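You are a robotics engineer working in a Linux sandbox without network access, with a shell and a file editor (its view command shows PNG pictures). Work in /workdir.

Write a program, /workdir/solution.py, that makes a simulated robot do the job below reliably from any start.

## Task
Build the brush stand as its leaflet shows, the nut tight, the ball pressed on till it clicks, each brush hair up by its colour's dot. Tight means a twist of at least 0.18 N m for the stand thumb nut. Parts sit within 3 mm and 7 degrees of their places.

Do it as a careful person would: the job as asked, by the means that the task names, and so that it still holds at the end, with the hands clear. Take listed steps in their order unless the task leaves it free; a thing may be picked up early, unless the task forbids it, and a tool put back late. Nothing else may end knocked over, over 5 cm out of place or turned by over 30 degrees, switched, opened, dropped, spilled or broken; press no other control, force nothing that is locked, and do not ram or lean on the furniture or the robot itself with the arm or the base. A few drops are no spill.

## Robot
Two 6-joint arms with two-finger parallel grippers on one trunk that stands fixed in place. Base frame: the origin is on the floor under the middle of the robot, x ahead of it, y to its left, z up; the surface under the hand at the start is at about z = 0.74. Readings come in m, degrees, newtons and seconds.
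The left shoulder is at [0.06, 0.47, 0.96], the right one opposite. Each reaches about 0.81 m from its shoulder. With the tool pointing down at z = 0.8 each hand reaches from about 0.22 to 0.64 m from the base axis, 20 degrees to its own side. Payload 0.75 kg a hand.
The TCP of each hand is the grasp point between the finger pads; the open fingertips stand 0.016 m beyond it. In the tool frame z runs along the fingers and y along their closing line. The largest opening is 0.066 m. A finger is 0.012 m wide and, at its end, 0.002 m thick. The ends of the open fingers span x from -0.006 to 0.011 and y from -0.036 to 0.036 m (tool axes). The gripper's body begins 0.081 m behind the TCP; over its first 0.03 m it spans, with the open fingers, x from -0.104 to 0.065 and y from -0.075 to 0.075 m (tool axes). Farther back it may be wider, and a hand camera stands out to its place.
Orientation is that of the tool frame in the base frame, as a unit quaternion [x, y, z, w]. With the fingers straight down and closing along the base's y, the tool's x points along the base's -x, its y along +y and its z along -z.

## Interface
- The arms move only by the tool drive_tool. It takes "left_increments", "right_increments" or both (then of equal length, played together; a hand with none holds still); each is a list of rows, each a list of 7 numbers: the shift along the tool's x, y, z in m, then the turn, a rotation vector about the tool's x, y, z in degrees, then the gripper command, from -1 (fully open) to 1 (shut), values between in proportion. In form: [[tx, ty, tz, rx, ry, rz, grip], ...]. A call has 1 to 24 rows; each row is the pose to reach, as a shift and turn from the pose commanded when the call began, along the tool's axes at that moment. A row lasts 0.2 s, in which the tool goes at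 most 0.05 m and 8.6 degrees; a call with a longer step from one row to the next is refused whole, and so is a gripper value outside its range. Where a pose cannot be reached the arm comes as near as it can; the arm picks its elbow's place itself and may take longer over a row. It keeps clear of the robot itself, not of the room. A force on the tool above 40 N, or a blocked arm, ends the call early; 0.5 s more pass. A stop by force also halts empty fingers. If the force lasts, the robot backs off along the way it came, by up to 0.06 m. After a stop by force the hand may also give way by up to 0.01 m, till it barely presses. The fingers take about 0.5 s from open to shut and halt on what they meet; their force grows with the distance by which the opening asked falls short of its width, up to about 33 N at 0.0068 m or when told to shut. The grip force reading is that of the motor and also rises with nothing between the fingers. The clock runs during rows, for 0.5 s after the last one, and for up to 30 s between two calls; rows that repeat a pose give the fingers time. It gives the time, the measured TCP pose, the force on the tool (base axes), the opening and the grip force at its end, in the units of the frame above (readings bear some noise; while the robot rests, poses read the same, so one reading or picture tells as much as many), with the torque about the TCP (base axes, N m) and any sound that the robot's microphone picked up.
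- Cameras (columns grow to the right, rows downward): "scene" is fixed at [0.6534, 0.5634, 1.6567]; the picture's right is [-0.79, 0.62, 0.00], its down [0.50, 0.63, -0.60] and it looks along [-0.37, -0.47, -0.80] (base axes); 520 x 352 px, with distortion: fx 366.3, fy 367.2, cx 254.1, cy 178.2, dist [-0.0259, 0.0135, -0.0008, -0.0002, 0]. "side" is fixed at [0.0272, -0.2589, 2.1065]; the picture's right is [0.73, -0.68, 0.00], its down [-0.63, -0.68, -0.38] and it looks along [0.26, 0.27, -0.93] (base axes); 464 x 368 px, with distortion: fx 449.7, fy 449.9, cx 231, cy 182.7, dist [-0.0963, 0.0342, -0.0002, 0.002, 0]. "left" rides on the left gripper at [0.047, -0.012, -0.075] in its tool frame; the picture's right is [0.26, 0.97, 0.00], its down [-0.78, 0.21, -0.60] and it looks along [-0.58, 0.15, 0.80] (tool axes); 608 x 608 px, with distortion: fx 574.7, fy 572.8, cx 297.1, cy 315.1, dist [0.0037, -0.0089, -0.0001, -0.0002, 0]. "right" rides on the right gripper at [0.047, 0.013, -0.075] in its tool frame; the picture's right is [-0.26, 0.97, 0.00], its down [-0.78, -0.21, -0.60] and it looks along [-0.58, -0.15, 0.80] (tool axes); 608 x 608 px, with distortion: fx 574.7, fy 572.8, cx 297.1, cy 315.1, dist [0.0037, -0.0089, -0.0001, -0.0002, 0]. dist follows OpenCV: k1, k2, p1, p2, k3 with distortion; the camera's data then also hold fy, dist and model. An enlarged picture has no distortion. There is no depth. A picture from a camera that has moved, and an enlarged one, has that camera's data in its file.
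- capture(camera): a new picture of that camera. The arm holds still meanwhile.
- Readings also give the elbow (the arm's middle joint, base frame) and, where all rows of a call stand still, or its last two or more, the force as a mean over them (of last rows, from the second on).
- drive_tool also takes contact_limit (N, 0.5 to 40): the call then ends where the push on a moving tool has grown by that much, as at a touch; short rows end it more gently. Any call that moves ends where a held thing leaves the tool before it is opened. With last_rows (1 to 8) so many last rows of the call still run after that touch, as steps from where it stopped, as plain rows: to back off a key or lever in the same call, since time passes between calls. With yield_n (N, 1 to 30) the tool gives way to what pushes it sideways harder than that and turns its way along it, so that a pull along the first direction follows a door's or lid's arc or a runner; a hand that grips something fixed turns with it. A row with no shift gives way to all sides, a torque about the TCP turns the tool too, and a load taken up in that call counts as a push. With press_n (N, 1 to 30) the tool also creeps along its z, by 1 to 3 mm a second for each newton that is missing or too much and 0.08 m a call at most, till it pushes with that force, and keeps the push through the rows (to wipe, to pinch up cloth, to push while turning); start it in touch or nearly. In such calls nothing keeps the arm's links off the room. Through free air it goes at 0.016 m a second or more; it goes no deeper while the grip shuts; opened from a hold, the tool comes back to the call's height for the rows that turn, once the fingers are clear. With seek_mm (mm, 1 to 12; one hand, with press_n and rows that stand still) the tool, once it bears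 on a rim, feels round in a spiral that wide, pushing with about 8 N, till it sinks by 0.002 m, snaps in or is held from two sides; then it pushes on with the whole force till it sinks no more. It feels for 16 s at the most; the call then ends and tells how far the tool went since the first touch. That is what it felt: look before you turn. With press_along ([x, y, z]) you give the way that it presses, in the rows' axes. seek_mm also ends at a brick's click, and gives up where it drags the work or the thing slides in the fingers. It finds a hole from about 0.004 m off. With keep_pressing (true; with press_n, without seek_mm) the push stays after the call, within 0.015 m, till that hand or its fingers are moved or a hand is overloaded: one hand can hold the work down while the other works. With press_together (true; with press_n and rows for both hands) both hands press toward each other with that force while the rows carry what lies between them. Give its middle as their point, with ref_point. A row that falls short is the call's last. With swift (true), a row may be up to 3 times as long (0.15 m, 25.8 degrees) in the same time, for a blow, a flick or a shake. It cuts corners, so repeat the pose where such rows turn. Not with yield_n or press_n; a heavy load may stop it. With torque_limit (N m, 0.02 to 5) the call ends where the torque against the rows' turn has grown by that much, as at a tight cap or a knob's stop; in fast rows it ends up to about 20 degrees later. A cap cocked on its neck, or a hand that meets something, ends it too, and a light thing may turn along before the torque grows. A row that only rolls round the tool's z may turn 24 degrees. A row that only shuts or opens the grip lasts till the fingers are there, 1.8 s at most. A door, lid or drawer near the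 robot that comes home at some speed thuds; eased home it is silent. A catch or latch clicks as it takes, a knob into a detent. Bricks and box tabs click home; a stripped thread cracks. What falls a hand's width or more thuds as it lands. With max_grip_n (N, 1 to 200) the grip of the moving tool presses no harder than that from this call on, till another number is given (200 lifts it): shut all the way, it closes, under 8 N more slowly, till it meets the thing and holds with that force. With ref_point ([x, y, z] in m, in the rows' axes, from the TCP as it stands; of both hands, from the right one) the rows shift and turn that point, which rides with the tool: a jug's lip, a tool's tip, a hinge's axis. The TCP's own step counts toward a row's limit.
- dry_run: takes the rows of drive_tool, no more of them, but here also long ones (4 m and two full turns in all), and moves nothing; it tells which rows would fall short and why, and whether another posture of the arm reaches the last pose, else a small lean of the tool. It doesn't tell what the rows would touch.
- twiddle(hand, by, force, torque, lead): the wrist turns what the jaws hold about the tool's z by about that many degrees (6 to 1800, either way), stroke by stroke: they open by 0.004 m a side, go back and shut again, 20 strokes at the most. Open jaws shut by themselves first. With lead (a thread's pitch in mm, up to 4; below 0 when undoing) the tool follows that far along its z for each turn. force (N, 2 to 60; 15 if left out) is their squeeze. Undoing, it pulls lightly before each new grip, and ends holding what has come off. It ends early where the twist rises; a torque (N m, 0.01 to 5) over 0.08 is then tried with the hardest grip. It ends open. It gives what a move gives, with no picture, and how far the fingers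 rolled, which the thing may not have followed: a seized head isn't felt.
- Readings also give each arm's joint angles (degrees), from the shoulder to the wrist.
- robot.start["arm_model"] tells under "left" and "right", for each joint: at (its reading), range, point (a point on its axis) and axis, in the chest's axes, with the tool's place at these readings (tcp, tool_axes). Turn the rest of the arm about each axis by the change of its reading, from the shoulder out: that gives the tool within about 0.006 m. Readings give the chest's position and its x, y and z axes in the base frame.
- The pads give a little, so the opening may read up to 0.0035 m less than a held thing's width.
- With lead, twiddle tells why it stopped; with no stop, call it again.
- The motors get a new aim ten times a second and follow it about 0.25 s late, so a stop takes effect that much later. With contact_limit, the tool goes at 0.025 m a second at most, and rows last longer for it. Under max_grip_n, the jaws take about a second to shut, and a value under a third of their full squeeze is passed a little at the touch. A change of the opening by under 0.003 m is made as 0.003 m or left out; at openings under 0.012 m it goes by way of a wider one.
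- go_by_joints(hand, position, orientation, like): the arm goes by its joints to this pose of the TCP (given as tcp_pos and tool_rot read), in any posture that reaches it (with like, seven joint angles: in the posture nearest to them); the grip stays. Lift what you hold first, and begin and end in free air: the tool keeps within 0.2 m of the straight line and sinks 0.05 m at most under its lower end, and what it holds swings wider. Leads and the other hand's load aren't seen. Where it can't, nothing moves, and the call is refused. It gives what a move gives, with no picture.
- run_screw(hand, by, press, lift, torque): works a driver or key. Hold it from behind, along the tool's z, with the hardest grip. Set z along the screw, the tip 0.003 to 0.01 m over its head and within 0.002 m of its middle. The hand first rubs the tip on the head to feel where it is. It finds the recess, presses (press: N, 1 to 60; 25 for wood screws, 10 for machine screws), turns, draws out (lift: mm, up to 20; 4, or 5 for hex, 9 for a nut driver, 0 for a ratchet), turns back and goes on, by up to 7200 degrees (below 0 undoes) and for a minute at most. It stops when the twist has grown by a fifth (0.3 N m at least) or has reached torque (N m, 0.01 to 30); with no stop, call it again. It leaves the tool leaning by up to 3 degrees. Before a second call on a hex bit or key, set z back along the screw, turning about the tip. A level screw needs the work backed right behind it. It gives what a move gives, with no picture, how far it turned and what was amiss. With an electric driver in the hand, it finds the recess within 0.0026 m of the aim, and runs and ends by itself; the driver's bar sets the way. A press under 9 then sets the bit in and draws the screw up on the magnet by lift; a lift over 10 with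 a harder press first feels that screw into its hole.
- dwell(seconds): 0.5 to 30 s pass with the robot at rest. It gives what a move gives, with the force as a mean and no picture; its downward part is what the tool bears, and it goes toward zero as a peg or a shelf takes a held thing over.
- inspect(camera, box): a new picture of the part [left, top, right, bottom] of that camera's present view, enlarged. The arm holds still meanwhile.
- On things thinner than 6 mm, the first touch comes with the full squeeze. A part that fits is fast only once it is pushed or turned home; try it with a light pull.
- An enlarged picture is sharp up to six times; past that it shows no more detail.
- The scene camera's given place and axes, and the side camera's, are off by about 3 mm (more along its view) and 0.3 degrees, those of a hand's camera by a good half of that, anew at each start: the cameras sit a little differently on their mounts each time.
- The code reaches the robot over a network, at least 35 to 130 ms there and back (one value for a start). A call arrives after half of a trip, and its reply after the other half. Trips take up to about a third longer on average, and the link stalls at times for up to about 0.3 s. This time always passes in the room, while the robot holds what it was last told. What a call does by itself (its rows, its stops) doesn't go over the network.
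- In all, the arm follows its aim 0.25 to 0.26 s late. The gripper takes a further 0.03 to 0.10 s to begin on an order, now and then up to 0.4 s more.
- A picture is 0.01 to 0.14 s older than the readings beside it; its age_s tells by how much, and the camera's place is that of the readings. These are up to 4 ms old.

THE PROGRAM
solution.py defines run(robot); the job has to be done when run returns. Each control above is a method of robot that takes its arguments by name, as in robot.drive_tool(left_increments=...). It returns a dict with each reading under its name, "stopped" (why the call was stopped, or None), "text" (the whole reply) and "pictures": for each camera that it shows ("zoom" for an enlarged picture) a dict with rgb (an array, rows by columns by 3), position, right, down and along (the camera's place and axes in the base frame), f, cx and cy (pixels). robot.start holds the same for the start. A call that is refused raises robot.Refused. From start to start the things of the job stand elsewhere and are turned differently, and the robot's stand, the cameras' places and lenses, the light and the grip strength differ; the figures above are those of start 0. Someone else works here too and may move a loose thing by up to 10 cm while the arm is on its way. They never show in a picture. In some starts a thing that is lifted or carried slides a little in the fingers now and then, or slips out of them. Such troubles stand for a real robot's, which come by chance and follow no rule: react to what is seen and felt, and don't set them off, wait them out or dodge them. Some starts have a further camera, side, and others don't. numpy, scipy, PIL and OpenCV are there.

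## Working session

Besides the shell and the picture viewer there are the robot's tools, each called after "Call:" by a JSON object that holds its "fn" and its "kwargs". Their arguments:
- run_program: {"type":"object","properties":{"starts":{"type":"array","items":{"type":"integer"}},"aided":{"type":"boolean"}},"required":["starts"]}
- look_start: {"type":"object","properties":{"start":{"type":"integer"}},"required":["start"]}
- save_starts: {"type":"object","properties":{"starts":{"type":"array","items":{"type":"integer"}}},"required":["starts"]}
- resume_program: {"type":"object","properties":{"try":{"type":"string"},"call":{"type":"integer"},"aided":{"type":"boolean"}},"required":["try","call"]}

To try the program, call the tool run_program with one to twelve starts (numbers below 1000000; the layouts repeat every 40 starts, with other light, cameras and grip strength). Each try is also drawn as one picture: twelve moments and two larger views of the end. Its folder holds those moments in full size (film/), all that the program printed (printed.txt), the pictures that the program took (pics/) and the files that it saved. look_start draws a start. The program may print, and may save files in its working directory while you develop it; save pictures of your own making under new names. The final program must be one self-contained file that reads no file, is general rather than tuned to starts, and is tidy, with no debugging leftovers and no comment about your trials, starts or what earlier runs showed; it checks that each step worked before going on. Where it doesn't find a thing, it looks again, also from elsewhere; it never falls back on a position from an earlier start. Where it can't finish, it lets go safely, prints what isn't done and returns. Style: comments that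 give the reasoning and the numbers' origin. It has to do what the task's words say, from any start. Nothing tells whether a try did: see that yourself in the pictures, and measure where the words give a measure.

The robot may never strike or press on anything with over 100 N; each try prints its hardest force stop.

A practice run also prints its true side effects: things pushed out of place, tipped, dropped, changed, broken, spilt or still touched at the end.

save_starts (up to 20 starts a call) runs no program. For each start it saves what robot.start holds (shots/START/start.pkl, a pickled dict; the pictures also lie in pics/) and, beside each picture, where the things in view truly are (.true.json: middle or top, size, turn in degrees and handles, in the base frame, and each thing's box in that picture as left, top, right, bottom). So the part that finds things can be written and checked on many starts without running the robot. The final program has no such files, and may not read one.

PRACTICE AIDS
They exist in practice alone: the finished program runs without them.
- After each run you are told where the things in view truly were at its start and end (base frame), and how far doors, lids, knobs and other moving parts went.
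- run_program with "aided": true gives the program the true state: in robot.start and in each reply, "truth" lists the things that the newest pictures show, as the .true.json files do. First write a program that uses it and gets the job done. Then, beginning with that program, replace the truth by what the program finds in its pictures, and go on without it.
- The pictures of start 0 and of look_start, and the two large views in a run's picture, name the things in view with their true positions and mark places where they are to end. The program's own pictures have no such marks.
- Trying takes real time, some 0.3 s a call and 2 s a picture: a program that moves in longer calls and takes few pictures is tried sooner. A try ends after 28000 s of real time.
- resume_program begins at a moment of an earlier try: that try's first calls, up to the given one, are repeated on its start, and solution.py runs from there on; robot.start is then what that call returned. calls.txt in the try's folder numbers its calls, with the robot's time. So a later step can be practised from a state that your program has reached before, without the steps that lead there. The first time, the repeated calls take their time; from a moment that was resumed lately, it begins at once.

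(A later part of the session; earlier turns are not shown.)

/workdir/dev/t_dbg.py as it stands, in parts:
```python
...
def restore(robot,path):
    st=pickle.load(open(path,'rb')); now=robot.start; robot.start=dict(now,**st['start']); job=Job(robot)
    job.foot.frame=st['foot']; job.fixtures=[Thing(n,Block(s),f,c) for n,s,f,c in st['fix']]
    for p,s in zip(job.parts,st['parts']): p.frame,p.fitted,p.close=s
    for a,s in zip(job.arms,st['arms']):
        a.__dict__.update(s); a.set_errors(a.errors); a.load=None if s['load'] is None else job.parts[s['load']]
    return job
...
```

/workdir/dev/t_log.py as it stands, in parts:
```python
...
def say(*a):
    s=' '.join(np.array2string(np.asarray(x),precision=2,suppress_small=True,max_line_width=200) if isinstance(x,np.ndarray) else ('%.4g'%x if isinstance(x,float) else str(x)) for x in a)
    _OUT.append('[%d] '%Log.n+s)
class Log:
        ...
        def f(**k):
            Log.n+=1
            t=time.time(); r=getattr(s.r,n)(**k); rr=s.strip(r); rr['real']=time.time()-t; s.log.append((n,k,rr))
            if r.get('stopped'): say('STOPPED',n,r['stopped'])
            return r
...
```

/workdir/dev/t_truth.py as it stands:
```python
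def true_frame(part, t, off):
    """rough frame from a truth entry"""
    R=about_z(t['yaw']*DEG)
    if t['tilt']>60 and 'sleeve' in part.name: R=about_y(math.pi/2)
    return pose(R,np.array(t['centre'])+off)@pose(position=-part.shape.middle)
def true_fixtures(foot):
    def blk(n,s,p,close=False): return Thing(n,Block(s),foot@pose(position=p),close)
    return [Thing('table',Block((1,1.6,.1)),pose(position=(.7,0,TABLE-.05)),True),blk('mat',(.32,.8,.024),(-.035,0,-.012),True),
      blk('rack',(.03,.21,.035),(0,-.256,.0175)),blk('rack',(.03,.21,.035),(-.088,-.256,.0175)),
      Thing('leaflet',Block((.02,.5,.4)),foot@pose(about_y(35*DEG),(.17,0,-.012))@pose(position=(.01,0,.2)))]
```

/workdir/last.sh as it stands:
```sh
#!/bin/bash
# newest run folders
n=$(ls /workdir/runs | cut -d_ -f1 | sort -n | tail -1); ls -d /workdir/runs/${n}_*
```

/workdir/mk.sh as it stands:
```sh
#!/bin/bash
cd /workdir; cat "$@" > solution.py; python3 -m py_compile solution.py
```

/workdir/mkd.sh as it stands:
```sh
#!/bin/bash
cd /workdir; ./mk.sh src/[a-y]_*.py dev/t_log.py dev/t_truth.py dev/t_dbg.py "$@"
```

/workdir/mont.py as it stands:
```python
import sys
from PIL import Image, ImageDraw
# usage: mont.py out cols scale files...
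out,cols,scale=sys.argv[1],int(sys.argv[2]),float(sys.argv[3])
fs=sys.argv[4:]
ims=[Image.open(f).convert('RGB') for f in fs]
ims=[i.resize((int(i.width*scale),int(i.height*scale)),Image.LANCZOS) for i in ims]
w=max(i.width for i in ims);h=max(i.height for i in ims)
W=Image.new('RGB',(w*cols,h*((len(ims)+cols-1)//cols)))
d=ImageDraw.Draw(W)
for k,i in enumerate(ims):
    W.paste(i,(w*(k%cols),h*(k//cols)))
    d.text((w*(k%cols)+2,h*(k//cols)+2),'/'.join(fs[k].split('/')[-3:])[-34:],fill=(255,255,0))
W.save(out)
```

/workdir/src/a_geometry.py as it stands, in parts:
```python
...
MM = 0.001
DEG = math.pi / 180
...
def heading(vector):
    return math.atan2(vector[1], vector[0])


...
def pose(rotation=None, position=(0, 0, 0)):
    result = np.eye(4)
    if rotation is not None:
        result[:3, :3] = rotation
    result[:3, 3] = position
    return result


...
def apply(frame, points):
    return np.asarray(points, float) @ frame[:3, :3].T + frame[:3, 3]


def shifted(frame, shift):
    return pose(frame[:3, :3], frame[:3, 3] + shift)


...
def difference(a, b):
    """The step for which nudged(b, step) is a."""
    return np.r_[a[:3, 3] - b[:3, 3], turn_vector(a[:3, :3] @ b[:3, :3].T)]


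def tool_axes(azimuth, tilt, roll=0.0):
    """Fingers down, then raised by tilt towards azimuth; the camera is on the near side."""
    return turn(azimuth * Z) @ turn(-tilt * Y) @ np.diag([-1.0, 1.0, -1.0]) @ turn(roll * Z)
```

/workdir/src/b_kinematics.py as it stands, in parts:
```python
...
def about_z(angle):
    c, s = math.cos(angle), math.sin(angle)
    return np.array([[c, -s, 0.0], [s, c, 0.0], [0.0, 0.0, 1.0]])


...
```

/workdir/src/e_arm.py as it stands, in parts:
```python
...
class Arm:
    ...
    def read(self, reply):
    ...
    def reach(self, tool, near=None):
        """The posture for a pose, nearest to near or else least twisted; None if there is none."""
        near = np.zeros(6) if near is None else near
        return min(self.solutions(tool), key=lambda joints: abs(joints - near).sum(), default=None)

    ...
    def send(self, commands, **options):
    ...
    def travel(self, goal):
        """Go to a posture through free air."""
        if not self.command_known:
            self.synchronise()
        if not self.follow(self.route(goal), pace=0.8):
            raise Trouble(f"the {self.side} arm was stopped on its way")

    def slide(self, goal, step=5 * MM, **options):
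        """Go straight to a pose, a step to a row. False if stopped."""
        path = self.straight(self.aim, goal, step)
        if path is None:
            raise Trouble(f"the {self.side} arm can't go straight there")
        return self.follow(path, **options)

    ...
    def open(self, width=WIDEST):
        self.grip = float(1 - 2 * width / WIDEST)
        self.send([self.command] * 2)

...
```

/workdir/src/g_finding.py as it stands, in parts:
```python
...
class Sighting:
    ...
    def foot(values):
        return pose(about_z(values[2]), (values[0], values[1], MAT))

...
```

```bash
cd /workdir && d=$(./last.sh); cat $d/out.txt | cut -c1-130 | head -150
```

```text
[0] drip dish left 50 [-61.  30. 133. -67. -43.  21.] [-35.  54.  71. -65.  49. 106.]
[5]   measure drip dish 0.6944 276 [-0.67 -1.7  -0.08 -1.45  1.42 11.07]
[8]   measure drip dish 0.6561 479 [-0.01  0.06  0.02  0.79 -0.9  18.39]
[8]   miss at 14 [ -0.47   0.78   0.7   -1.25  -0.43 -22.82]
[9]   miss at grip [-0.49 -0.82 -0.96 -0.65  2.22 -4.81]
[10]   shut 0.0238 33.2 [ 0.36  0.15 -0.97  0.16  0.29  2.33]
[12]   in hand 0 0.7454 113 [-0.98 -0.48  1.26 -9.58 -5.87 -7.05] 0.0238
[18]     stand 0 0 [0. 0. 0.]
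[18]     stand 0.4678 10 [-0.4  -0.07 -0.  ]
[18]   in hand 0 0.7081 115 [-0.3   0.29  0.13  3.79 -3.97  0.94] 0.0238
[18]   in hand 1 0.6243 355 [ 0.51  0.23 -1.26 12.08  5.11  4.56] 0.0238
[18]   hover miss [ 0.41 -2.92  1.03 -1.16 -6.02 12.7 ]
[22]     stand 0 0 [0. 0. 0.]
[22]     stand 0.4626 10 [-0.4  -0.08 -0.  ]
[22]   in hand 0 0.7052 116 [-0.43 -0.18  1.54 -5.63 -9.82 -2.41] 0.0238
[22]   in hand 1 0.6231 351 [ 0.55  0.14 -0.19 14.23  0.75 11.25] 0.0238
[22]   hover miss [-1.97 -0.44 -0.6  -2.51 -2.59 18.05]
[24]   hover miss [ 1.45  0.17  0.03 -6.55  2.36 -2.35]
[26]   hover miss [-0.24  0.31  1.53 -1.69  0.41  4.63]
[28]   hover miss [-0.48 -0.85 -1.59  1.6   0.96 -0.33]
[28]   lower [  0.48   0.85 136.59  -1.6   -0.96   0.33] lag 0 [0.  1.2 3.2] 0
[29]   lower [  0.54   0.15 128.29  -3.39   0.6   -0.67] lag -0.3167 [ 1.2 -0.5  2.9] 0
[30]   lower [ -0.34   0.01 121.01  -5.57  -0.39  -0.6 ] lag 0.3906 [1.2 0.1 3.8] 0
[31]   lower [  0.04   0.02 111.51  -5.07  -0.18  -4.29] lag -1.098 [ 1.8 -0.7  2.8] 0
[32]   lower [ -0.23   0.94 102.23  -2.13   0.69   4.15] lag -2.364 [ 2.8 -1.7  2.2] 0
[33]   lower [-0.26 -0.46 97.89 -4.55 -0.97  3.19] lag 1.277 [-0.3  0.8  4.3] 0
[34]   lower [-0.2  -0.14 89.79 -3.46 -1.62  4.71] lag 1.185 [-1.   1.6  5.4] 0
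[35]   lower [-0.12 -0.28 81.   -6.03 -0.62  2.39] lag 0.3874 [0.6 2.7 5.9] 0
[36]   lower [-0.29 -0.37 73.21 -6.71 -0.5   2.04] lag 0.5847 [0.9 1.3 4.6] 0
[37]   lower [-0.47 -0.22 64.01 -4.95 -0.54  1.61] lag -0.6059 [ 2.4 -1.   3.3] 0
[38]   lower [-0.15 -0.42 56.72 -8.23 -0.14  1.35] lag 0.08954 [0.6 1.3 4.6] 0
[39]   lower [-0.16 -0.34 48.85 -1.04  0.42  6.88] lag 0.2633 [ 1.5 -0.1  4.2] 0
[40]   lower [-0.59  0.12 40.97 -2.67 -1.23  5.96] lag 0.3726 [ 3.3 -1.   2. ] 0
[41]   lower [-0.64  0.22 31.49 -2.6   1.91  8.78] lag -1.113 [-6.6  4.6  4.6] 0
[42]   lower [-0.16 -0.17 25.22 -0.89  2.52  6.88] lag 0.6256 [-11.7   7.8   4.3] 0
[43]   lower [-0.08 -0.38 17.08  0.18  5.17  2.35] lag 0.4889 [-15.6  13.2   6.4] 0
[44]   lower [-0.39 -0.43  8.89 -2.29  1.59  3.87] lag 0.2958 [-10.5   8.5   4.8] 0
[45]   lower [-0.08 -0.38  1.36 -2.5   4.25  2.55] lag 0.759 [-14.8  11.8   6.3] 0
[46]   lower [-0.08 -0.65  0.09 -4.6   3.69  4.32] lag 3.081 [-11.8  11.1   9.1] 0
[49]   measure drip dish 0.6747 248 [-0.64 -1.07  0.32 -3.15 -0.66 19.02]
[49] CHECKPOINT drip dish
[49] short sleeve left 48 [-28.  31. 129.   4. -30.  -2.] [ -61.   51.   73.   60.   47. -101.]
[54]   measure short sleeve 0.9839 124 [-0.87 -1.18 -0.55  0.39  0.86  0.  ]
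[57]   measure short sleeve 0.9717 247 [-0.58  0.34  0.4   1.62  0.86 -0.02]
[57]   miss at 14 [ 0.43  1.07  0.19 -0.57  0.27  1.59]
[58]   miss at grip [ 0.55 -0.66 -0.44 -3.3   1.06  2.49]
[59]   shut 0.0213 33.3 [ 0.36 -0.96 -0.44  0.52 -1.97  2.44]
[61]   in hand 0 1 85 [-0.31 -1.04 -0.17  0.6   2.18 -2.67] 0.0213
[66]     stand 0.7879 40 [ 0.1  -0.74 -0.07]
[66]     stand 0.6069 53 [-0.12  1.08 -0.62]
[66]   in hand 0 1 85 [ 0.27 -0.12  0.46 -0.48 -0.7   2.16] 0.0213
[66]   in hand 1 0.8377 112 [ 0.82 -0.07 -0.59  0.82  5.62 -3.69] 0.0213
[66]   hover miss [ 0.64 -2.4  -0.68 -0.7  -4.89 -2.47]
[70]     stand 0.8148 27 [ 0.95 -0.52  1.39]
[70]     stand 0.6532 40 [-0.22  0.1   0.18]
[70]   in hand 0 0.9765 85 [-0.88  0.37  0.95 -1.63 -8.45  7.26] 0.0213
[70]   in hand 1 0.8 110 [-0.29  0.41 -0.14  0.32 -2.36 -1.46] 0.0213
[70]   hover miss [-0.32  0.78  1.28  2.53  2.13 -2.32]
[72]   hover miss [-0.46  0.49 -2.25  1.77  4.62 -0.75]
[74]   hover miss [-0.74 -1.1  -0.1  -1.04 -1.75  0.44]
[76]   hover miss [-0.04  0.95  1.07  0.84 -2.71  5.78]
[76]   lower [  0.04  -0.95 117.93  -0.84   2.71  -5.78] lag 0 [-0.1 -2.2  4. ] 0
[77]   lower [ -0.62  -1.26 110.29  -0.97   2.27  -6.21] lag 0.3627 [ 0.5 -1.7  4. ] 0
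[78]   lower [ -0.47  -0.56 102.35  -1.02   1.89  -6.73] lag 0.4217 [ 1.2 -0.6  5.1] 0
[79]   lower [-1.3  -1.   94.61 -3.01  1.44 -8.  ] lag 0.6752 [ 0.5 -1.7  3.4] 0
[80]   lower [-1.45 -0.25 85.05  2.56  4.75 -1.45] lag -0.8708 [-0.4  0.7  4.7] 0
[81]   lower [-0.7  -0.75 78.8   1.66  2.61 -0.  ] lag 0.8684 [ 0.8 -1.1  4.6] 0
[82]   lower [-1.03 -0.74 70.13  1.54  2.25 -0.42] lag 0.2022 [ 0.6 -1.6  4.2] 0
[83]   lower [-1.1  -0.56 62.67  1.42  1.88 -0.9 ] lag 0.7439 [ 0.6 -0.8  4. ] 0
[84]   lower [-0.78 -0.69 55.52 -0.51  1.59 -2.08] lag 1.586 [ 1.4 -1.4  4. ] 0
[85]   lower [-0.53 -0.99 46.12  0.22  1.28 -4.37] lag 0.191 [ 0.1 -1.2  3.9] 0
[86]   lower [-0.49 -1.18 39.39 -0.8   0.92 -2.91] lag 1.455 [ 1.  -1.8  3.7] 0
[87]   lower [-1.15 -0.27 30.44  1.67  0.53 -4.42] lag 0.4997 [0.7 0.4 4.1] 0
[88]   lower [-1.31 -0.21 23.07 -1.12  0.22 -3.81] lag 1.129 [ 1.3 -1.3  4.4] 0
[89]   lower [-0.31 -1.1  14.5  -2.88 -0.06 -0.53] lag 0.5628 [-5.7 11.6  4.4] 0
[90]   lower [-0.35 -1.33  8.04 -4.72 -2.27  2.71] lag 2.09 [-4.1  6.5  4.9] 0
[91]   lower [-0.21 -1.48  0.67 -4.07 -2.5   0.65] lag 2.722 [-9.7 16.2  7.5] 0
[94]   measure short sleeve 0.9566 107 [ 1.11 -1.45  0.32 -1.98  0.19  0.  ]
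[94] CHECKPOINT short sleeve
[94] socket disc left 32 [-11.  28. 116.  -9.  66. 172.] [-48.  41.  80.  -3.  26.   3.]
[99]   measure socket disc 0.783 250 [-2.55 -0.35  0.46 -0.85  1.45  4.7 ]
[102]   measure socket disc 0.7879 466 [-0.12 -0.1  -0.19 -0.53  0.66  0.3 ]
[102]   miss at 14 [-1.18  0.58  0.95  2.02  3.99 -6.84]
[103]   miss at grip [ 0.39 -0.23 -0.55 -3.58  2.15  6.14]
[104]   shut 0.0235 32.9 [ 0.08 -0.44 -0.86 -3.65  0.24  6.09]
[106]   in hand 0 0.7697 148 [ 0.1  -0.06  0.03 -1.51  1.06 -0.77] 0.0235
[112]     stand 0 0 [0. 0. 0.]
[112]     stand 0.7541 22 [-0.24 -0.22  0.24]
[112]   in hand 0 0.7576 148 [0.16 0.   0.13 1.85 4.89 2.23] 0.0235
[112]   in hand 1 0.5878 366 [ 0.4   0.08 -0.45  3.24  0.44  1.8 ] 0.0235
[112]   hover miss [-0.04 -2.26  1.44 -3.22 -2.64  2.62]
[116]     stand 0 0 [0. 0. 0.]
[116]     stand 0.6818 25 [-0.24 -0.18  0.17]
[116]   in hand 0 0.7816 148 [ 0.24 -0.14  0.13 -1.34  4.62  0.08] 0.0235
[116]   in hand 1 0.6188 368 [ 0.34 -0.08 -0.2  -0.73  0.58 -0.96] 0.0235
[116]   hover miss [-0.26 -0.65  0.36 -1.63  0.47 -0.96]
[118]   hover miss [ 0.67  0.17 -0.73  1.57 -3.14 -1.43]
[120]   hover miss [ 0.1   1.2   0.26  2.89 -1.52 -3.48]
[122]   hover miss [-0.39 -0.66 -1.25 -2.67  2.04  5.92]
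[122]   lower [  0.39   0.66 106.25   2.67  -2.04  -5.92] lag 0 [0.6 0.5 4. ] 0
[123]   lower [ 0.12  0.8  97.44  2.54 -1.9  -6.5 ] lag -0.8118 [-0.1 -0.7  4. ] 0
[124]   lower [-0.15  1.45 88.64  3.89 -1.87 -4.05] lag -1.608 [ 1.8 -1.1  4.3] 0
[125]   lower [ 0.63  0.43 81.41  2.97 -3.47 -4.34] lag -0.8401 [ 0.9 -1.5  4. ] 0
[126]   lower [ 0.13  0.52 74.31  1.78 -5.57 -5.42] lag 0.05395 [ 1.5 -1.1  2.8] 0
[127]   lower [-0.75 -0.3  64.99  3.75 -2.16 -8.12] lag -1.258 [ 1.4 -0.9  4.6] 0
[128]   lower [-0.63 -0.37 56.98  3.6  -1.98 -8.64] lag -1.271 [-0.5  0.8  3.4] 0
[129]   lower [-0.9  -0.24 49.67  3.47 -1.82 -9.1 ] lag -0.5739 [-0.7  0.6  3.2] 0
[130]   lower [-0.98  0.08 42.34  0.73 -2.46 -9.99] lag 0.08563 [ 0.6 -2.1  4.1] 0
[131]   lower [ -0.94   0.01  34.73  -1.98  -3.18 -10.78] lag 0.4661 [ 1.8 -2.2  4. ] 0
[132]   lower [-0.79 -0.15 27.4  -0.92 -3.62 -8.98] lag 1.144 [ 0.4 -1.8  3.9] 0
[133]   lower [-0.47 -0.51 17.8  -1.07 -3.45 -9.38] lag -0.4634 [ 0.  -0.2  4.5] 0
[134]   lower [-0.8  -0.25 11.07 -2.57 -4.78 -7.87] lag 0.8094 [ 1.8 -2.2  3. ] 0
[135]   lower [-0.87 -0.21  1.86  0.87 -1.44 -7.4 ] lag -0.3966 [ 0.6 -1.6  3.8] 0
[136]   lower [-0.13 -0.74  0.05 -5.06 -3.5  -7.16] lag 3.037 [-3.   2.7  8. ] 0
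[139]   measure socket disc 0.7456 231 [ -0.08  -0.65   0.08   0.11  -0.17 -12.42]
[139] CHECKPOINT socket disc
[139] long sleeve left 55 [ -27.   47.   85. -138.  -24.  -64.] [ -64.   52.   65.   61.   62. -104.]
[144]   measure long sleeve 0.6377 120 [ -0.04  -0.26  -1.65   0.35  25.07 -15.25]
[147]   measure long sleeve 0.673 254 [ -0.25   0.27   1.67  -0.23 -19.27   3.34]
[147]   miss at 14 [ 0.9  -0.   -0.74  0.5  20.86 -5.99]
[148]   miss at grip [-0.35 -0.03  0.11 -0.16 -1.75  3.27]
[149]   shut 0.0216 32.6 [ 0.64 -1.59  0.34 -1.31 -1.98  0.91]
[151]   in hand 0 0.8812 101 [ 1.37  0.64 -1.11  0.43 32.17 -2.54] 0.0216
[158]     stand 0.4759 14 [ 0.29 -0.84  0.03]
[158]     stand 0.6537 35 [-0.12  0.84 -0.74]
[158]   in hand 0 0.87 100 [ 0.43  0.65  0.31  0.15  3.57 -0.9 ] 0.0216
[158]   in hand 1 0.7368 152 [ 0.37  0.67  0.39  0.25  2.6  -1.53] 0.0216
[158]   hover miss [-1.73 -2.19  0.88 -1.97 -2.1   0.5 ]
[162]     stand 0.55 13 [-0.04 -0.62  0.39]
[162]     stand 0.7236 40 [-0.1   0.64 -0.58]
[162]   in hand 0 0.8751 100 [-0.19 -0.09 -0.1   0.11  0.3  -0.68] 0.0216
[162]   in hand 1 0.6553 158 [-0.33 -0.26  0.13  0.13 -0.94 -0.79] 0.0216
[162]   hover miss [ 1.11  0.92 -1.36  4.96  0.58  1.1 ]
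[164]   hover miss [-0.62 -0.21  2.11 -2.24  1.79 -2.55]
[166]   hover miss [ 0.14 -0.65 -2.23  0.51 -0.86  0.98]
[168]   hover miss [-0.14  0.34  0.1   3.5  -4.17  0.05]
[168]   lower [ 0.14 -0.34 81.9  -3.5   4.17 -0.05] lag 0 [ 0.9 -1.5  3.2] 0
[169]   lower [ 0.23  0.45 73.09  0.19  2.3   1.14] lag -0.8295 [0.4 1.2 3.7] 0
[170]   lower [-0.1   0.12 65.82 -0.84  1.82  2.41] lag -0.09497 [-1.2 -1.3  4. ] 0
[171]   lower [-0.46 -0.21 57.79 -0.9   1.44  1.85] lag -0.1283 [ 0.7 -1.2  3.9] 0
[172]   lower [-0.22 -0.76 49.33 -1.71  1.09 -1.36] lag -0.5899 [ 0.8 -1.2  3.6] 0
[173]   lower [-0.15 -0.75 41.28 -3.51  0.57 -2.88] lag -0.6426 [ 1.3 -2.1  3.8] 0
[174]   lower [-0.01 -1.05 33.92 -3.56  0.28 -3.34] lag -0.008141 [ 0.1 -0.9  4.5] 0
[175]   lower [ 0.23 -1.34 25.85 -3.63  0.03 -3.74] lag -0.07507 [ 0.6 -1.2  3.6] 0
[176]   lower [-0.04 -0.61 17.3  -1.92 -0.14 -3.36] lag -0.6314 [ 0.4 -1.8  3.3] 0
[177]   lower [ 0.   -0.91 10.35 -2.75 -3.22 -1.98] lag 0.3934 [ 0.9 -1.2  4. ] 0
[178]   lower [ 0.16 -0.04  1.16  3.36 -1.99 -1.48] lag -0.7869 [-4.6 12.8  4.8] 0
[179]   lower [ 0.15 -0.43  1.02  1.71 -4.96 -2.43] lag 4.001 [-2.7  7.3  7.6] 0
[182]   measure long sleeve 0.8151 119 [ 1.14 -0.01  0.37 -1.01  0.78 -0.  ]
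[182] CHECKPOINT long sleeve
```

```bash
cd /workdir && d=$(./last.sh); cat $d/out.txt | cut -c1-130 | tail -n +151 | grep -v "stand 0 0"; python mont.py /tmp/m1.png 4 0.6 $d/dbg_0{33,36,37,40,41,42,43,44,45}.jpg $d/dbg_0{25,26,29}.jpg
```

```text
[182] guide disc left 25 [ -9.  34. 102. -37.  29.  73.] [-48.  40.  68.  -2.  46.   2.]
[187]   measure guide disc 0.7044 287 [-2.05 -0.5  -0.29 -1.86 -1.12 -0.38]
[190]   measure guide disc 0.6617 544 [ 0.04  0.14 -0.01 -1.78  0.41  2.54]
[190]   miss at 14 [ 1.32  0.37  0.07  0.3   0.25 -2.33]
[191]   miss at grip [-0.08 -0.07 -1.01 -2.09  0.68 -4.99]
[192]   shut 0.0233 33.1 [ 0.03  0.03 -0.92 -2.09  0.68 -4.99]
[194]   in hand 0 0.573 163 [-0.08 -0.23  0.11  1.51  6.2   4.2 ] 0.0233
[199]     stand 0.6219 131 [ 0.02  0.98 -0.71]
[199]   in hand 0 0.5803 160 [ 0.24 -0.19 -0.65  3.14 -0.79  1.3 ] 0.0233
[199]   in hand 1 0.5348 478 [ 0.15 -0.11 -0.61  2.22 -9.24 -2.33] 0.0233
[199]   hover miss [-0.89 -1.49 -0.95  9.61  5.85 -8.39]
[203]     stand 0.6008 129 [ 0.    0.98 -0.62]
[203]   in hand 0 0.5653 160 [ 0.19 -0.09  0.33 -0.52  9.42  2.94] 0.0233
[203]   in hand 1 0.4942 487 [ 0.05  0.15  0.16 -1.59  1.09 -3.38] 0.0233
[203]   hover miss [ 0.28  0.07  2.49 -2.05 -6.24  2.67]
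[203]   lower [-0.28 -0.07 45.51  2.05  6.24 -2.67] lag 0 [-3.6  5.2  1.4] 0
[204]   lower [-1.04 -0.55 38.81  4.77  7.56 -2.05] lag 1.301 [-0.5 -0.3  4. ] 0
[205]   lower [-1.75  0.24 31.11  3.84  5.92 -2.53] lag 1.601 [ 0.2 -0.3  4.1] 0
[206]   lower [-1.32  0.09 22.31  3.74  6.04 -3.07] lag 0.7947 [ 1.4 -1.4  2.7] 0
[207]   lower [-0.75 -0.55 15.    5.41  5.31 -3.13] lag 1.49 [0.3 0.9 4. ] 0
[208]   lower [-0.48 -0.04  7.67  4.47  3.74 -3.51] lag 2.159 [ 0.5 -0.4  4.1] 0
[209]   lower [-0.21 -0.49  0.36  1.56  2.57 -5.09] lag 2.838 [ 0.2 -1.   6.5] 0
[212]   measure guide disc 0.6632 264 [-0.06 -0.83  0.13 -2.71 -2.42 -4.67]
[212] CHECKPOINT guide disc
[212] washer left 26 [-65.  34. 103.  38.  28. -77.] [-48.  39.  69.  -2.  45.   2.]
[216]   measure washer 0.9444 90 [-0.15 -1.49  0.43 -4.28  0.27 -0.  ]
[219]   measure washer 0.9385 180 [-0.08 -0.01  0.1   2.08  0.74 -0.06]
[219]   miss at 14 [-1.8  -0.46  0.08 -1.95  3.47 -8.17]
[220]   miss at grip [ 0.9  -0.43  0.25 -0.57 -5.37  4.88]
[221]   shut 0.0205 33 [ 0.89 -0.42  0.23 -0.53 -5.32  4.88]
[223]   in hand 0 0.851 53 [-0.41 -0.37  0.22 -1.39  1.47  2.75] 0.0205
[228]     stand 0.7353 233 [-0.53 -0.16  0.4 ]
[228]     stand 0.6092 276 [-0.09 -1.04  0.98]
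[228]   in hand 0 0.8957 53 [ 0.15  0.04 -0.13  1.37 -0.79 -2.71] 0.0205
[228]   in hand 1 0.856 93 [ 0.38  0.06 -0.62  2.    1.97 -3.99] 0.0205
[228]   hover miss [ 0.61 -2.46  0.14 -0.69 -9.18 -3.66]
[232]     stand 0.7274 239 [-0.53 -0.24  0.31]
[232]     stand 0.5827 284 [-0.14 -0.93  0.88]
[232]   in hand 0 0.8984 53 [ 0.04 -0.16  0.43 -1.2   0.83  2.41] 0.0205
[232]   in hand 1 0.8578 94 [ 0.19 -0.15  0.12  0.29  1.94 -0.59] 0.0205
[232]   hover miss [-1.33  0.76 -0.77  3.13  7.83  1.48]
[234]   hover miss [ 1.24  0.7  -0.09 -4.36 -4.62 -1.14]
[236]   hover miss [-0.8  -1.04  0.62  2.69  1.01  0.1 ]
[238]   hover miss [-0.18 -0.6   1.49 -4.17 -2.19  3.11]
[238]   lower [ 0.18  0.6  28.51  4.17  2.19 -3.11] lag 0 [-1.   1.9  3.1] 0
[239]   lower [-0.96  0.13 21.9   4.08  2.23 -3.55] lag 1.396 [ 1.2 -2.   4.7] 0
[240]   lower [-0.67 -0.83 14.2   4.92 -0.3  -3.48] lag 1.695 [ 1.  -0.7  4.4] 0
[241]   lower [-0.71 -0.38  5.99  6.58 -1.01 -3.6 ] lag 1.489 [ 1.6 -0.8  4.6] 0
[242]   lower [ 0.01 -1.    3.76  0.34 -4.95 -4.89] lag 6.756 [-0.2  0.  10.3] 0
[243]   lower [-0.03 -0.97  3.96 -2.71 -2.63  3.34] lag 6.954 [  8.9 -10.1   1.7] 1
[244]   lower [-0.03 -1.08  3.95 -2.72 -2.62  3.29] lag 6.938 [ 9.3 -9.1  0.3] 2
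[245]   lower [ 0.05 -1.04  3.96 -1.26 -1.58 -1.23] lag 6.954 [  9.8 -10.1   1. ] 3
[246]   lower [ 0.12 -1.17  3.86 -3.66 -0.02  2.72] lag 6.851 [ 8.1 -7.1  2.6] 4
[247]   lower [ 0.13 -1.16  3.96 -3.02 -0.75 -1.64] lag 6.951 [  8.8 -10.3   1.8] 5
[248]   lower [ 0.19 -1.2   3.96 -3.64 -9.24  3.5 ] lag 6.948 [10.1 -9.5  2.3] 6
```

View /tmp/m1.png

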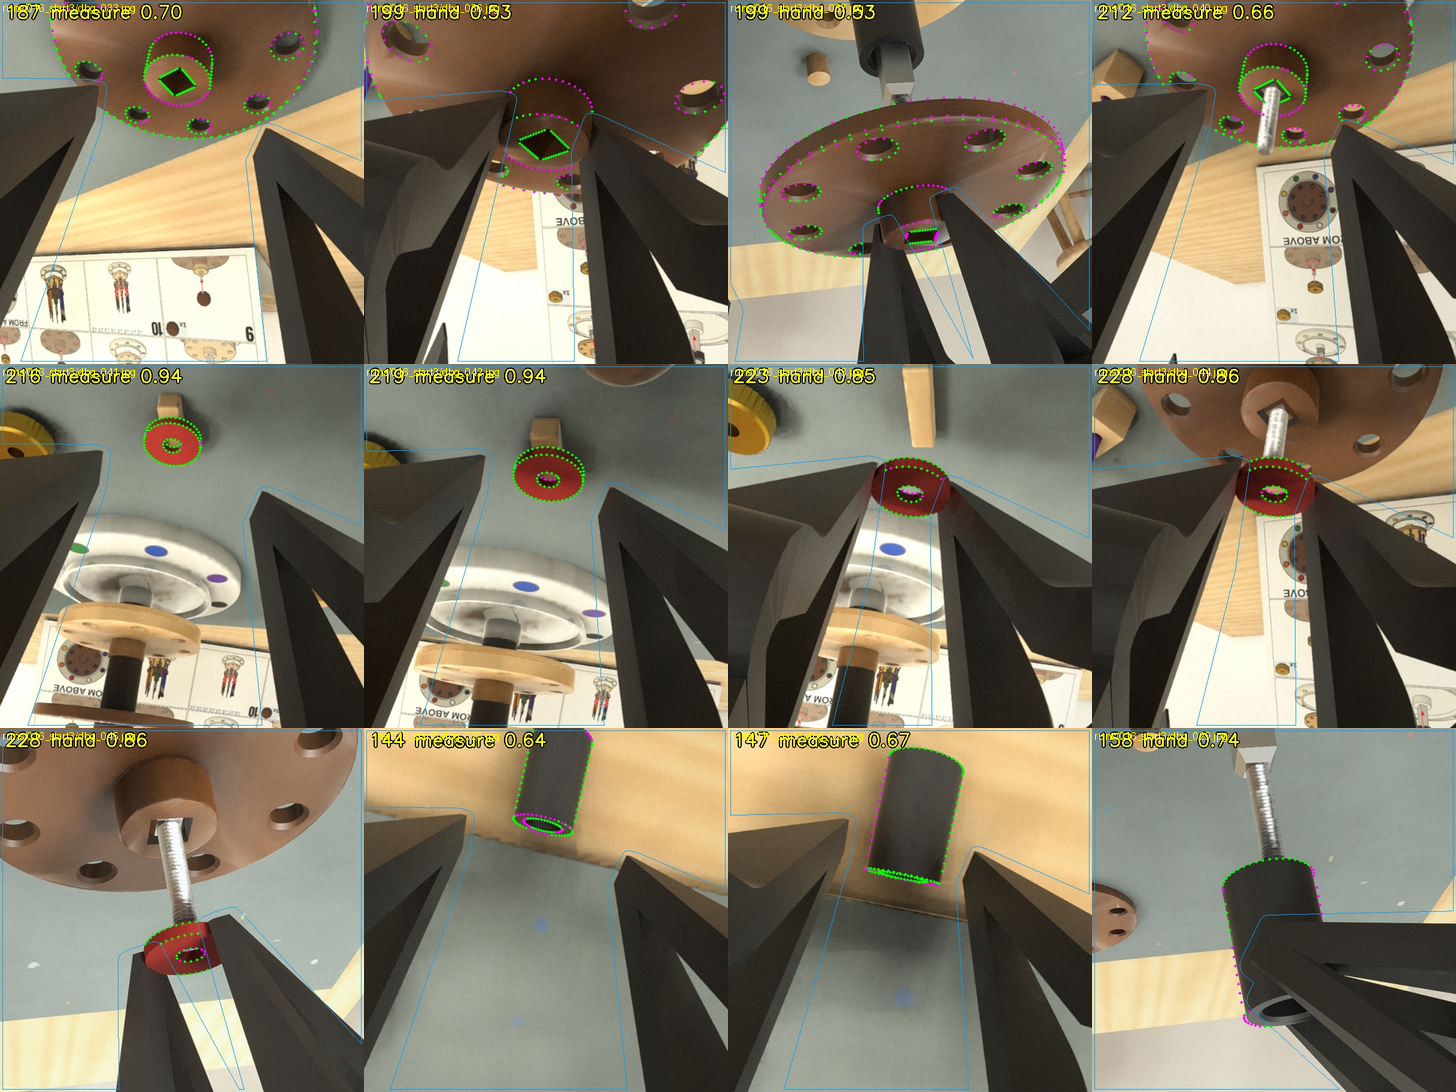

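```bash
cd /workdir && cat > dev/t5.py <<'E'
def main(robot):
    job=restore(robot,'/workdir/runs/015_start3/ck_survey.pkl'); arm=job.arms[0]
    p=apply(job.foot.frame,.18*Z); az=heading(p-arm.shoulder); aim=pose(tool_axes(az,26*DEG),p); R=about_z(az); T=R[:,1]
    arm.travel(arm.reach(shifted(aim,.02*Z)))
    def err(g): return difference(arm.tool,g)[:3]@R*1e3
    def series(name,f,shifts):
        E=[]
        for s in shifts:
            g=shifted(aim,s); f(g); E.append(err(g))
        E=np.array(E); say(name,'mean',E.mean(0),'std',E.std(0)); say(E.T)
    def a(g): arm.slide(shifted(g,.012*Z+.003*T),rest=0); arm.slide(g)
    def b(g): arm.slide(shifted(g,.012*Z+.003*T),rest=0); arm.slide(g,1.5*MM)
    def c(g): arm.slide(shifted(g,.012*Z+.003*T),rest=0); arm.slide(g,15*MM)
    series('same',a,[0*Z]*6)
    series('tang',a,[k*.2*MM*T for k in range(12)])
    series('rad',a,[k*.2*MM*R[:,0] for k in range(12)])
    series('slow',b,[k*.2*MM*(T+R[:,0]) for k in range(10)])
    series('fast',c,[k*.2*MM*(T+R[:,0]) for k in range(10)])
E
./mkd.sh dev/t5.py
```

```text
(no output)
```

Call:
{"fn": "resume_program", "kwargs": {"try": "015_start3", "call": 63}}

```text
start 3: the program ran to its end; ended at 264 s after 102 calls; force stops 0; side effects: none; picture: runs/017_start3/film.png
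truly, at the start (base frame, m): brush stand foot middle [0.465, 0.01, 0.825], turned -90.0 degrees; drip dish middle [0.36, 0.185, 0.76], turned -90.0 degrees; short sleeve middle [0.466, 0.244, 0.759], turned -91.0 degrees; socket disc middle [0.317, 0.39, 0.763], turned 142.0 degrees; long sleeve middle [0.621, 0.242, 0.751], turned 89.0 degrees; guide disc middle [0.537, 0.332, 0.761], turned -93.0 degrees; fibre washer middle [0.325, 0.055, 0.761], turned -90.0 degrees; red-handled brush middle [0.467, -0.219, 0.847], turned -90.0 degrees; orange-handled brush middle [0.377, -0.275, 0.847], turned -90.0 degrees; yellow-handled brush middle [0.465, -0.329, 0.847], turned -90.0 degrees; green-handled brush middle [0.377, -0.163, 0.847], turned -90.0 degrees; blue-handled brush middle [0.377, -0.327, 0.847], turned -90.0 degrees; purple-handled brush middle [0.467, -0.163, 0.847], turned -90.0 degrees; black-handled brush middle [0.377, -0.219, 0.847], turned -90.0 degrees; white-handled brush middle [0.465, -0.273, 0.847], turned -90.0 degrees; stand thumb nut middle [0.325, -0.01, 0.759], turned -90.0 degrees
truly, at the end (base frame, m): brush stand foot middle [0.465, 0.01, 0.825], turned -90.0 degrees; drip dish middle [0.36, 0.185, 0.76], turned -90.0 degrees; short sleeve middle [0.466, 0.244, 0.759], turned -91.0 degrees; socket disc middle [0.317, 0.39, 0.763], turned 142.0 degrees; long sleeve middle [0.621, 0.242, 0.751], turned 89.0 degrees; guide disc middle [0.537, 0.332, 0.761], turned -93.0 degrees; fibre washer middle [0.325, 0.055, 0.761], turned -90.0 degrees; red-handled brush middle [0.467, -0.219, 0.847], turned -90.0 degrees; orange-handled brush middle [0.377, -0.275, 0.847], turned -90.0 degrees; yellow-handled brush middle [0.465, -0.329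, 0.847], turned -90.0 degrees; green-handled brush middle [0.377, -0.163, 0.847], turned -90.0 degrees; blue-handled brush middle [0.377, -0.327, 0.847], turned -90.0 degrees; purple-handled brush middle [0.467, -0.163, 0.847], turned -90.0 degrees; black-handled brush middle [0.377, -0.219, 0.847], turned -90.0 degrees; white-handled brush middle [0.465, -0.273, 0.847], turned -90.0 degrees; stand thumb nut middle [0.325, -0.01, 0.759], turned -90.0 degrees
```

```bash
cd /workdir && d=$(./last.sh); cat $d/out.txt
```

```text
[14] same mean [-0.46  1.32  0.49] std [0.49 0.33 0.27]
[14] [[-0.35 -0.86 -1.32  0.13 -0.21 -0.15]
 [ 1.03  1.22  1.45  1.28  1.97  0.99]
 [ 0.83  0.73  0.02  0.33  0.63  0.41]]
[38] tang mean [-0.78  1.82 -0.08] std [0.48 0.5  1.07]
[38] [[-0.39 -1.17 -0.89 -1.37 -0.7  -0.42 -0.11 -0.22 -1.3  -1.42 -0.2  -1.22]
 [ 1.49  1.58  2.6   1.87  1.5   2.11  2.53  2.52  0.93  1.45  1.78  1.45]
 [ 0.05  0.75  1.76  0.23 -0.75  0.85  0.7   0.2  -1.95 -0.99 -1.88  0.04]]
[62] rad mean [-0.93  1.78 -0.17] std [0.59 0.82 1.35]
[62] [[-0.13 -0.19 -1.51 -1.84 -0.38 -0.2  -1.62 -1.07 -1.42 -0.61 -1.35 -0.87]
 [ 1.91  0.73  0.53  1.37  1.19  0.87  3.1   2.46  2.27  1.96  2.03  3.  ]
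 [ 0.13  0.64 -0.35 -3.17 -0.43  1.64 -0.84  0.85  0.59  1.33 -0.15 -2.25]]
[82] slow mean [-1.15  2.11 -0.5 ] std [0.38 0.62 0.84]
[82] [[-1.45 -0.64 -0.72 -1.28 -1.91 -0.72 -1.46 -1.26 -1.05 -0.99]
 [ 2.37  1.66  2.95  2.82  2.64  1.16  2.66  1.93  1.41  1.46]
 [ 0.21 -1.1  -0.39  0.21 -2.63 -0.11 -0.58  0.18  0.13 -0.9 ]]
[102] fast mean [-1.12  2.8  -0.19] std [0.92 0.72 1.51]
[102] [[-2.65 -1.81 -1.32 -0.44 -1.45 -0.91 -2.23 -0.48 -0.45  0.56]
 [ 1.3   2.6   2.58  2.99  2.46  3.74  3.47  3.7   2.08  3.07]
 [-1.08  1.32 -0.08 -2.88 -2.28 -0.07  0.    2.42  0.92 -0.19]]
```

```bash
cd /workdir && python - <<'E'
s=open('dev/t5.py').read()
s=s[:s.index("    series('same'")]+'''    def d(g): r=pose(about_z(3*DEG)); arm.slide(shifted(g,.012*Z+.003*T)@r,rest=0); arm.slide(g@r,rest=0); arm.slide(g,20*MM)
    def e(g): arm.slide(shifted(g,.03*Z+.003*T),rest=0); arm.slide(g,3*MM)
    def f(g): arm.slide(shifted(g,.012*Z+.003*T),rest=0); arm.slide(g,rest=0)
    def h(g): arm.send([arm.command]*3)
    def i(g): arm.slide(g,2*MM)
    S=[k*.2*MM*(T+R[:,0]) for k in range(10)]
    series('roll',d,S); series('long',e,S); series('norest',f,S); series('still',h,S[-1:]*4); series('steps',i,[S[-1]-k*2*MM*Z for k in range(1,9)])
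'''
open('dev/t5.py','w').write(s)
E
./mkd.sh dev/t5.py
```

```text
(no output)
```

Call:
{"fn": "resume_program", "kwargs": {"try": "015_start3", "call": 63}}

```text
start 3: the program ran to its end; ended at 244 s after 84 calls; force stops 0; side effects: none; picture: runs/018_start3/film.png
truly, at the start (base frame, m): brush stand foot middle [0.465, 0.01, 0.825], turned -90.0 degrees; drip dish middle [0.36, 0.185, 0.76], turned -90.0 degrees; short sleeve middle [0.466, 0.244, 0.759], turned -91.0 degrees; socket disc middle [0.317, 0.39, 0.763], turned 142.0 degrees; long sleeve middle [0.621, 0.242, 0.751], turned 89.0 degrees; guide disc middle [0.537, 0.332, 0.761], turned -93.0 degrees; fibre washer middle [0.325, 0.055, 0.761], turned -90.0 degrees; red-handled brush middle [0.467, -0.219, 0.847], turned -90.0 degrees; orange-handled brush middle [0.377, -0.275, 0.847], turned -90.0 degrees; yellow-handled brush middle [0.465, -0.329, 0.847], turned -90.0 degrees; green-handled brush middle [0.377, -0.163, 0.847], turned -90.0 degrees; blue-handled brush middle [0.377, -0.327, 0.847], turned -90.0 degrees; purple-handled brush middle [0.467, -0.163, 0.847], turned -90.0 degrees; black-handled brush middle [0.377, -0.219, 0.847], turned -90.0 degrees; white-handled brush middle [0.465, -0.273, 0.847], turned -90.0 degrees; stand thumb nut middle [0.325, -0.01, 0.759], turned -90.0 degrees
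truly, at the end (base frame, m): brush stand foot middle [0.465, 0.01, 0.825], turned -90.0 degrees; drip dish middle [0.36, 0.185, 0.76], turned -90.0 degrees; short sleeve middle [0.466, 0.244, 0.759], turned -91.0 degrees; socket disc middle [0.317, 0.39, 0.763], turned 142.0 degrees; long sleeve middle [0.621, 0.242, 0.751], turned 89.0 degrees; guide disc middle [0.537, 0.332, 0.761], turned -93.0 degrees; fibre washer middle [0.325, 0.055, 0.761], turned -90.0 degrees; red-handled brush middle [0.467, -0.219, 0.847], turned -90.0 degrees; orange-handled brush middle [0.377, -0.275, 0.847], turned -90.0 degrees; yellow-handled brush middle [0.465, -0.329, 0.847], turned -90.0 degrees; green-handled brush middle [0.377, -0.163, 0.847], turned -90.0 degrees; blue-handled brush middle [0.377, -0.327, 0.847], turned -90.0 degrees; purple-handled brush middle [0.467, -0.163, 0.847], turned -90.0 degrees; black-handled brush middle [0.377, -0.219, 0.847], turned -90.0 degrees; white-handled brush middle [0.465, -0.273, 0.847], turned -90.0 degrees; stand thumb nut middle [0.325, -0.01, 0.759], turned -90.0 degrees
```

```bash
cd /workdir && d=$(./last.sh); cat $d/out.txt
```

```text
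[32] roll mean [-1.    1.5  -1.96] std [0.64 0.58 1.07]
[32] [[-0.38 -1.98  0.18 -1.6  -0.69 -1.43 -1.66 -0.99 -0.55 -0.88]
 [ 0.27  1.94  1.54  1.24  1.28  1.15  1.38  1.73  2.57  1.95]
 [-0.76 -2.15  0.03 -2.36 -0.66 -3.24 -2.57 -2.17 -3.35 -2.37]]
[52] long mean [-0.67  1.24  0.11] std [0.52 0.46 0.61]
[52] [[-0.79 -0.31 -0.77 -1.57 -1.06 -0.91 -0.36 -0.49  0.48 -0.97]
 [ 0.92  0.87  0.76  1.08  1.45  1.49  0.6   1.53  1.47  2.22]
 [ 0.06  0.81  1.19 -0.57  0.42 -0.88 -0.4   0.3   0.38 -0.23]]
[72] norest mean [-0.85  2.47  1.36] std [0.57 0.43 0.44]
[72] [[-1.04 -1.66 -0.45 -0.55 -0.3  -0.52 -1.21 -1.03  0.09 -1.8 ]
 [ 2.42  2.45  2.08  2.88  3.45  2.24  2.07  2.7   2.42  1.96]
 [ 0.42  1.62  1.33  1.72  1.02  1.83  1.93  1.51  1.21  1.03]]
[76] still mean [-1.79  1.82  0.92] std [0. 0. 0.]
[76] [[-1.79 -1.79 -1.79 -1.79]
 [ 1.82  1.82  1.82  1.82]
 [ 0.92  0.92  0.92  0.92]]
[84] steps mean [-0.54  2.    0.76] std [0.43 0.12 0.62]
[84] [[-1.16 -0.58 -1.15 -0.64 -0.35  0.2  -0.42 -0.22]
 [ 2.05  2.05  2.    1.92  1.8   2.23  1.95  2.02]
 [ 1.22  1.03 -0.37 -0.17  1.02  1.42  0.82  1.11]]
```

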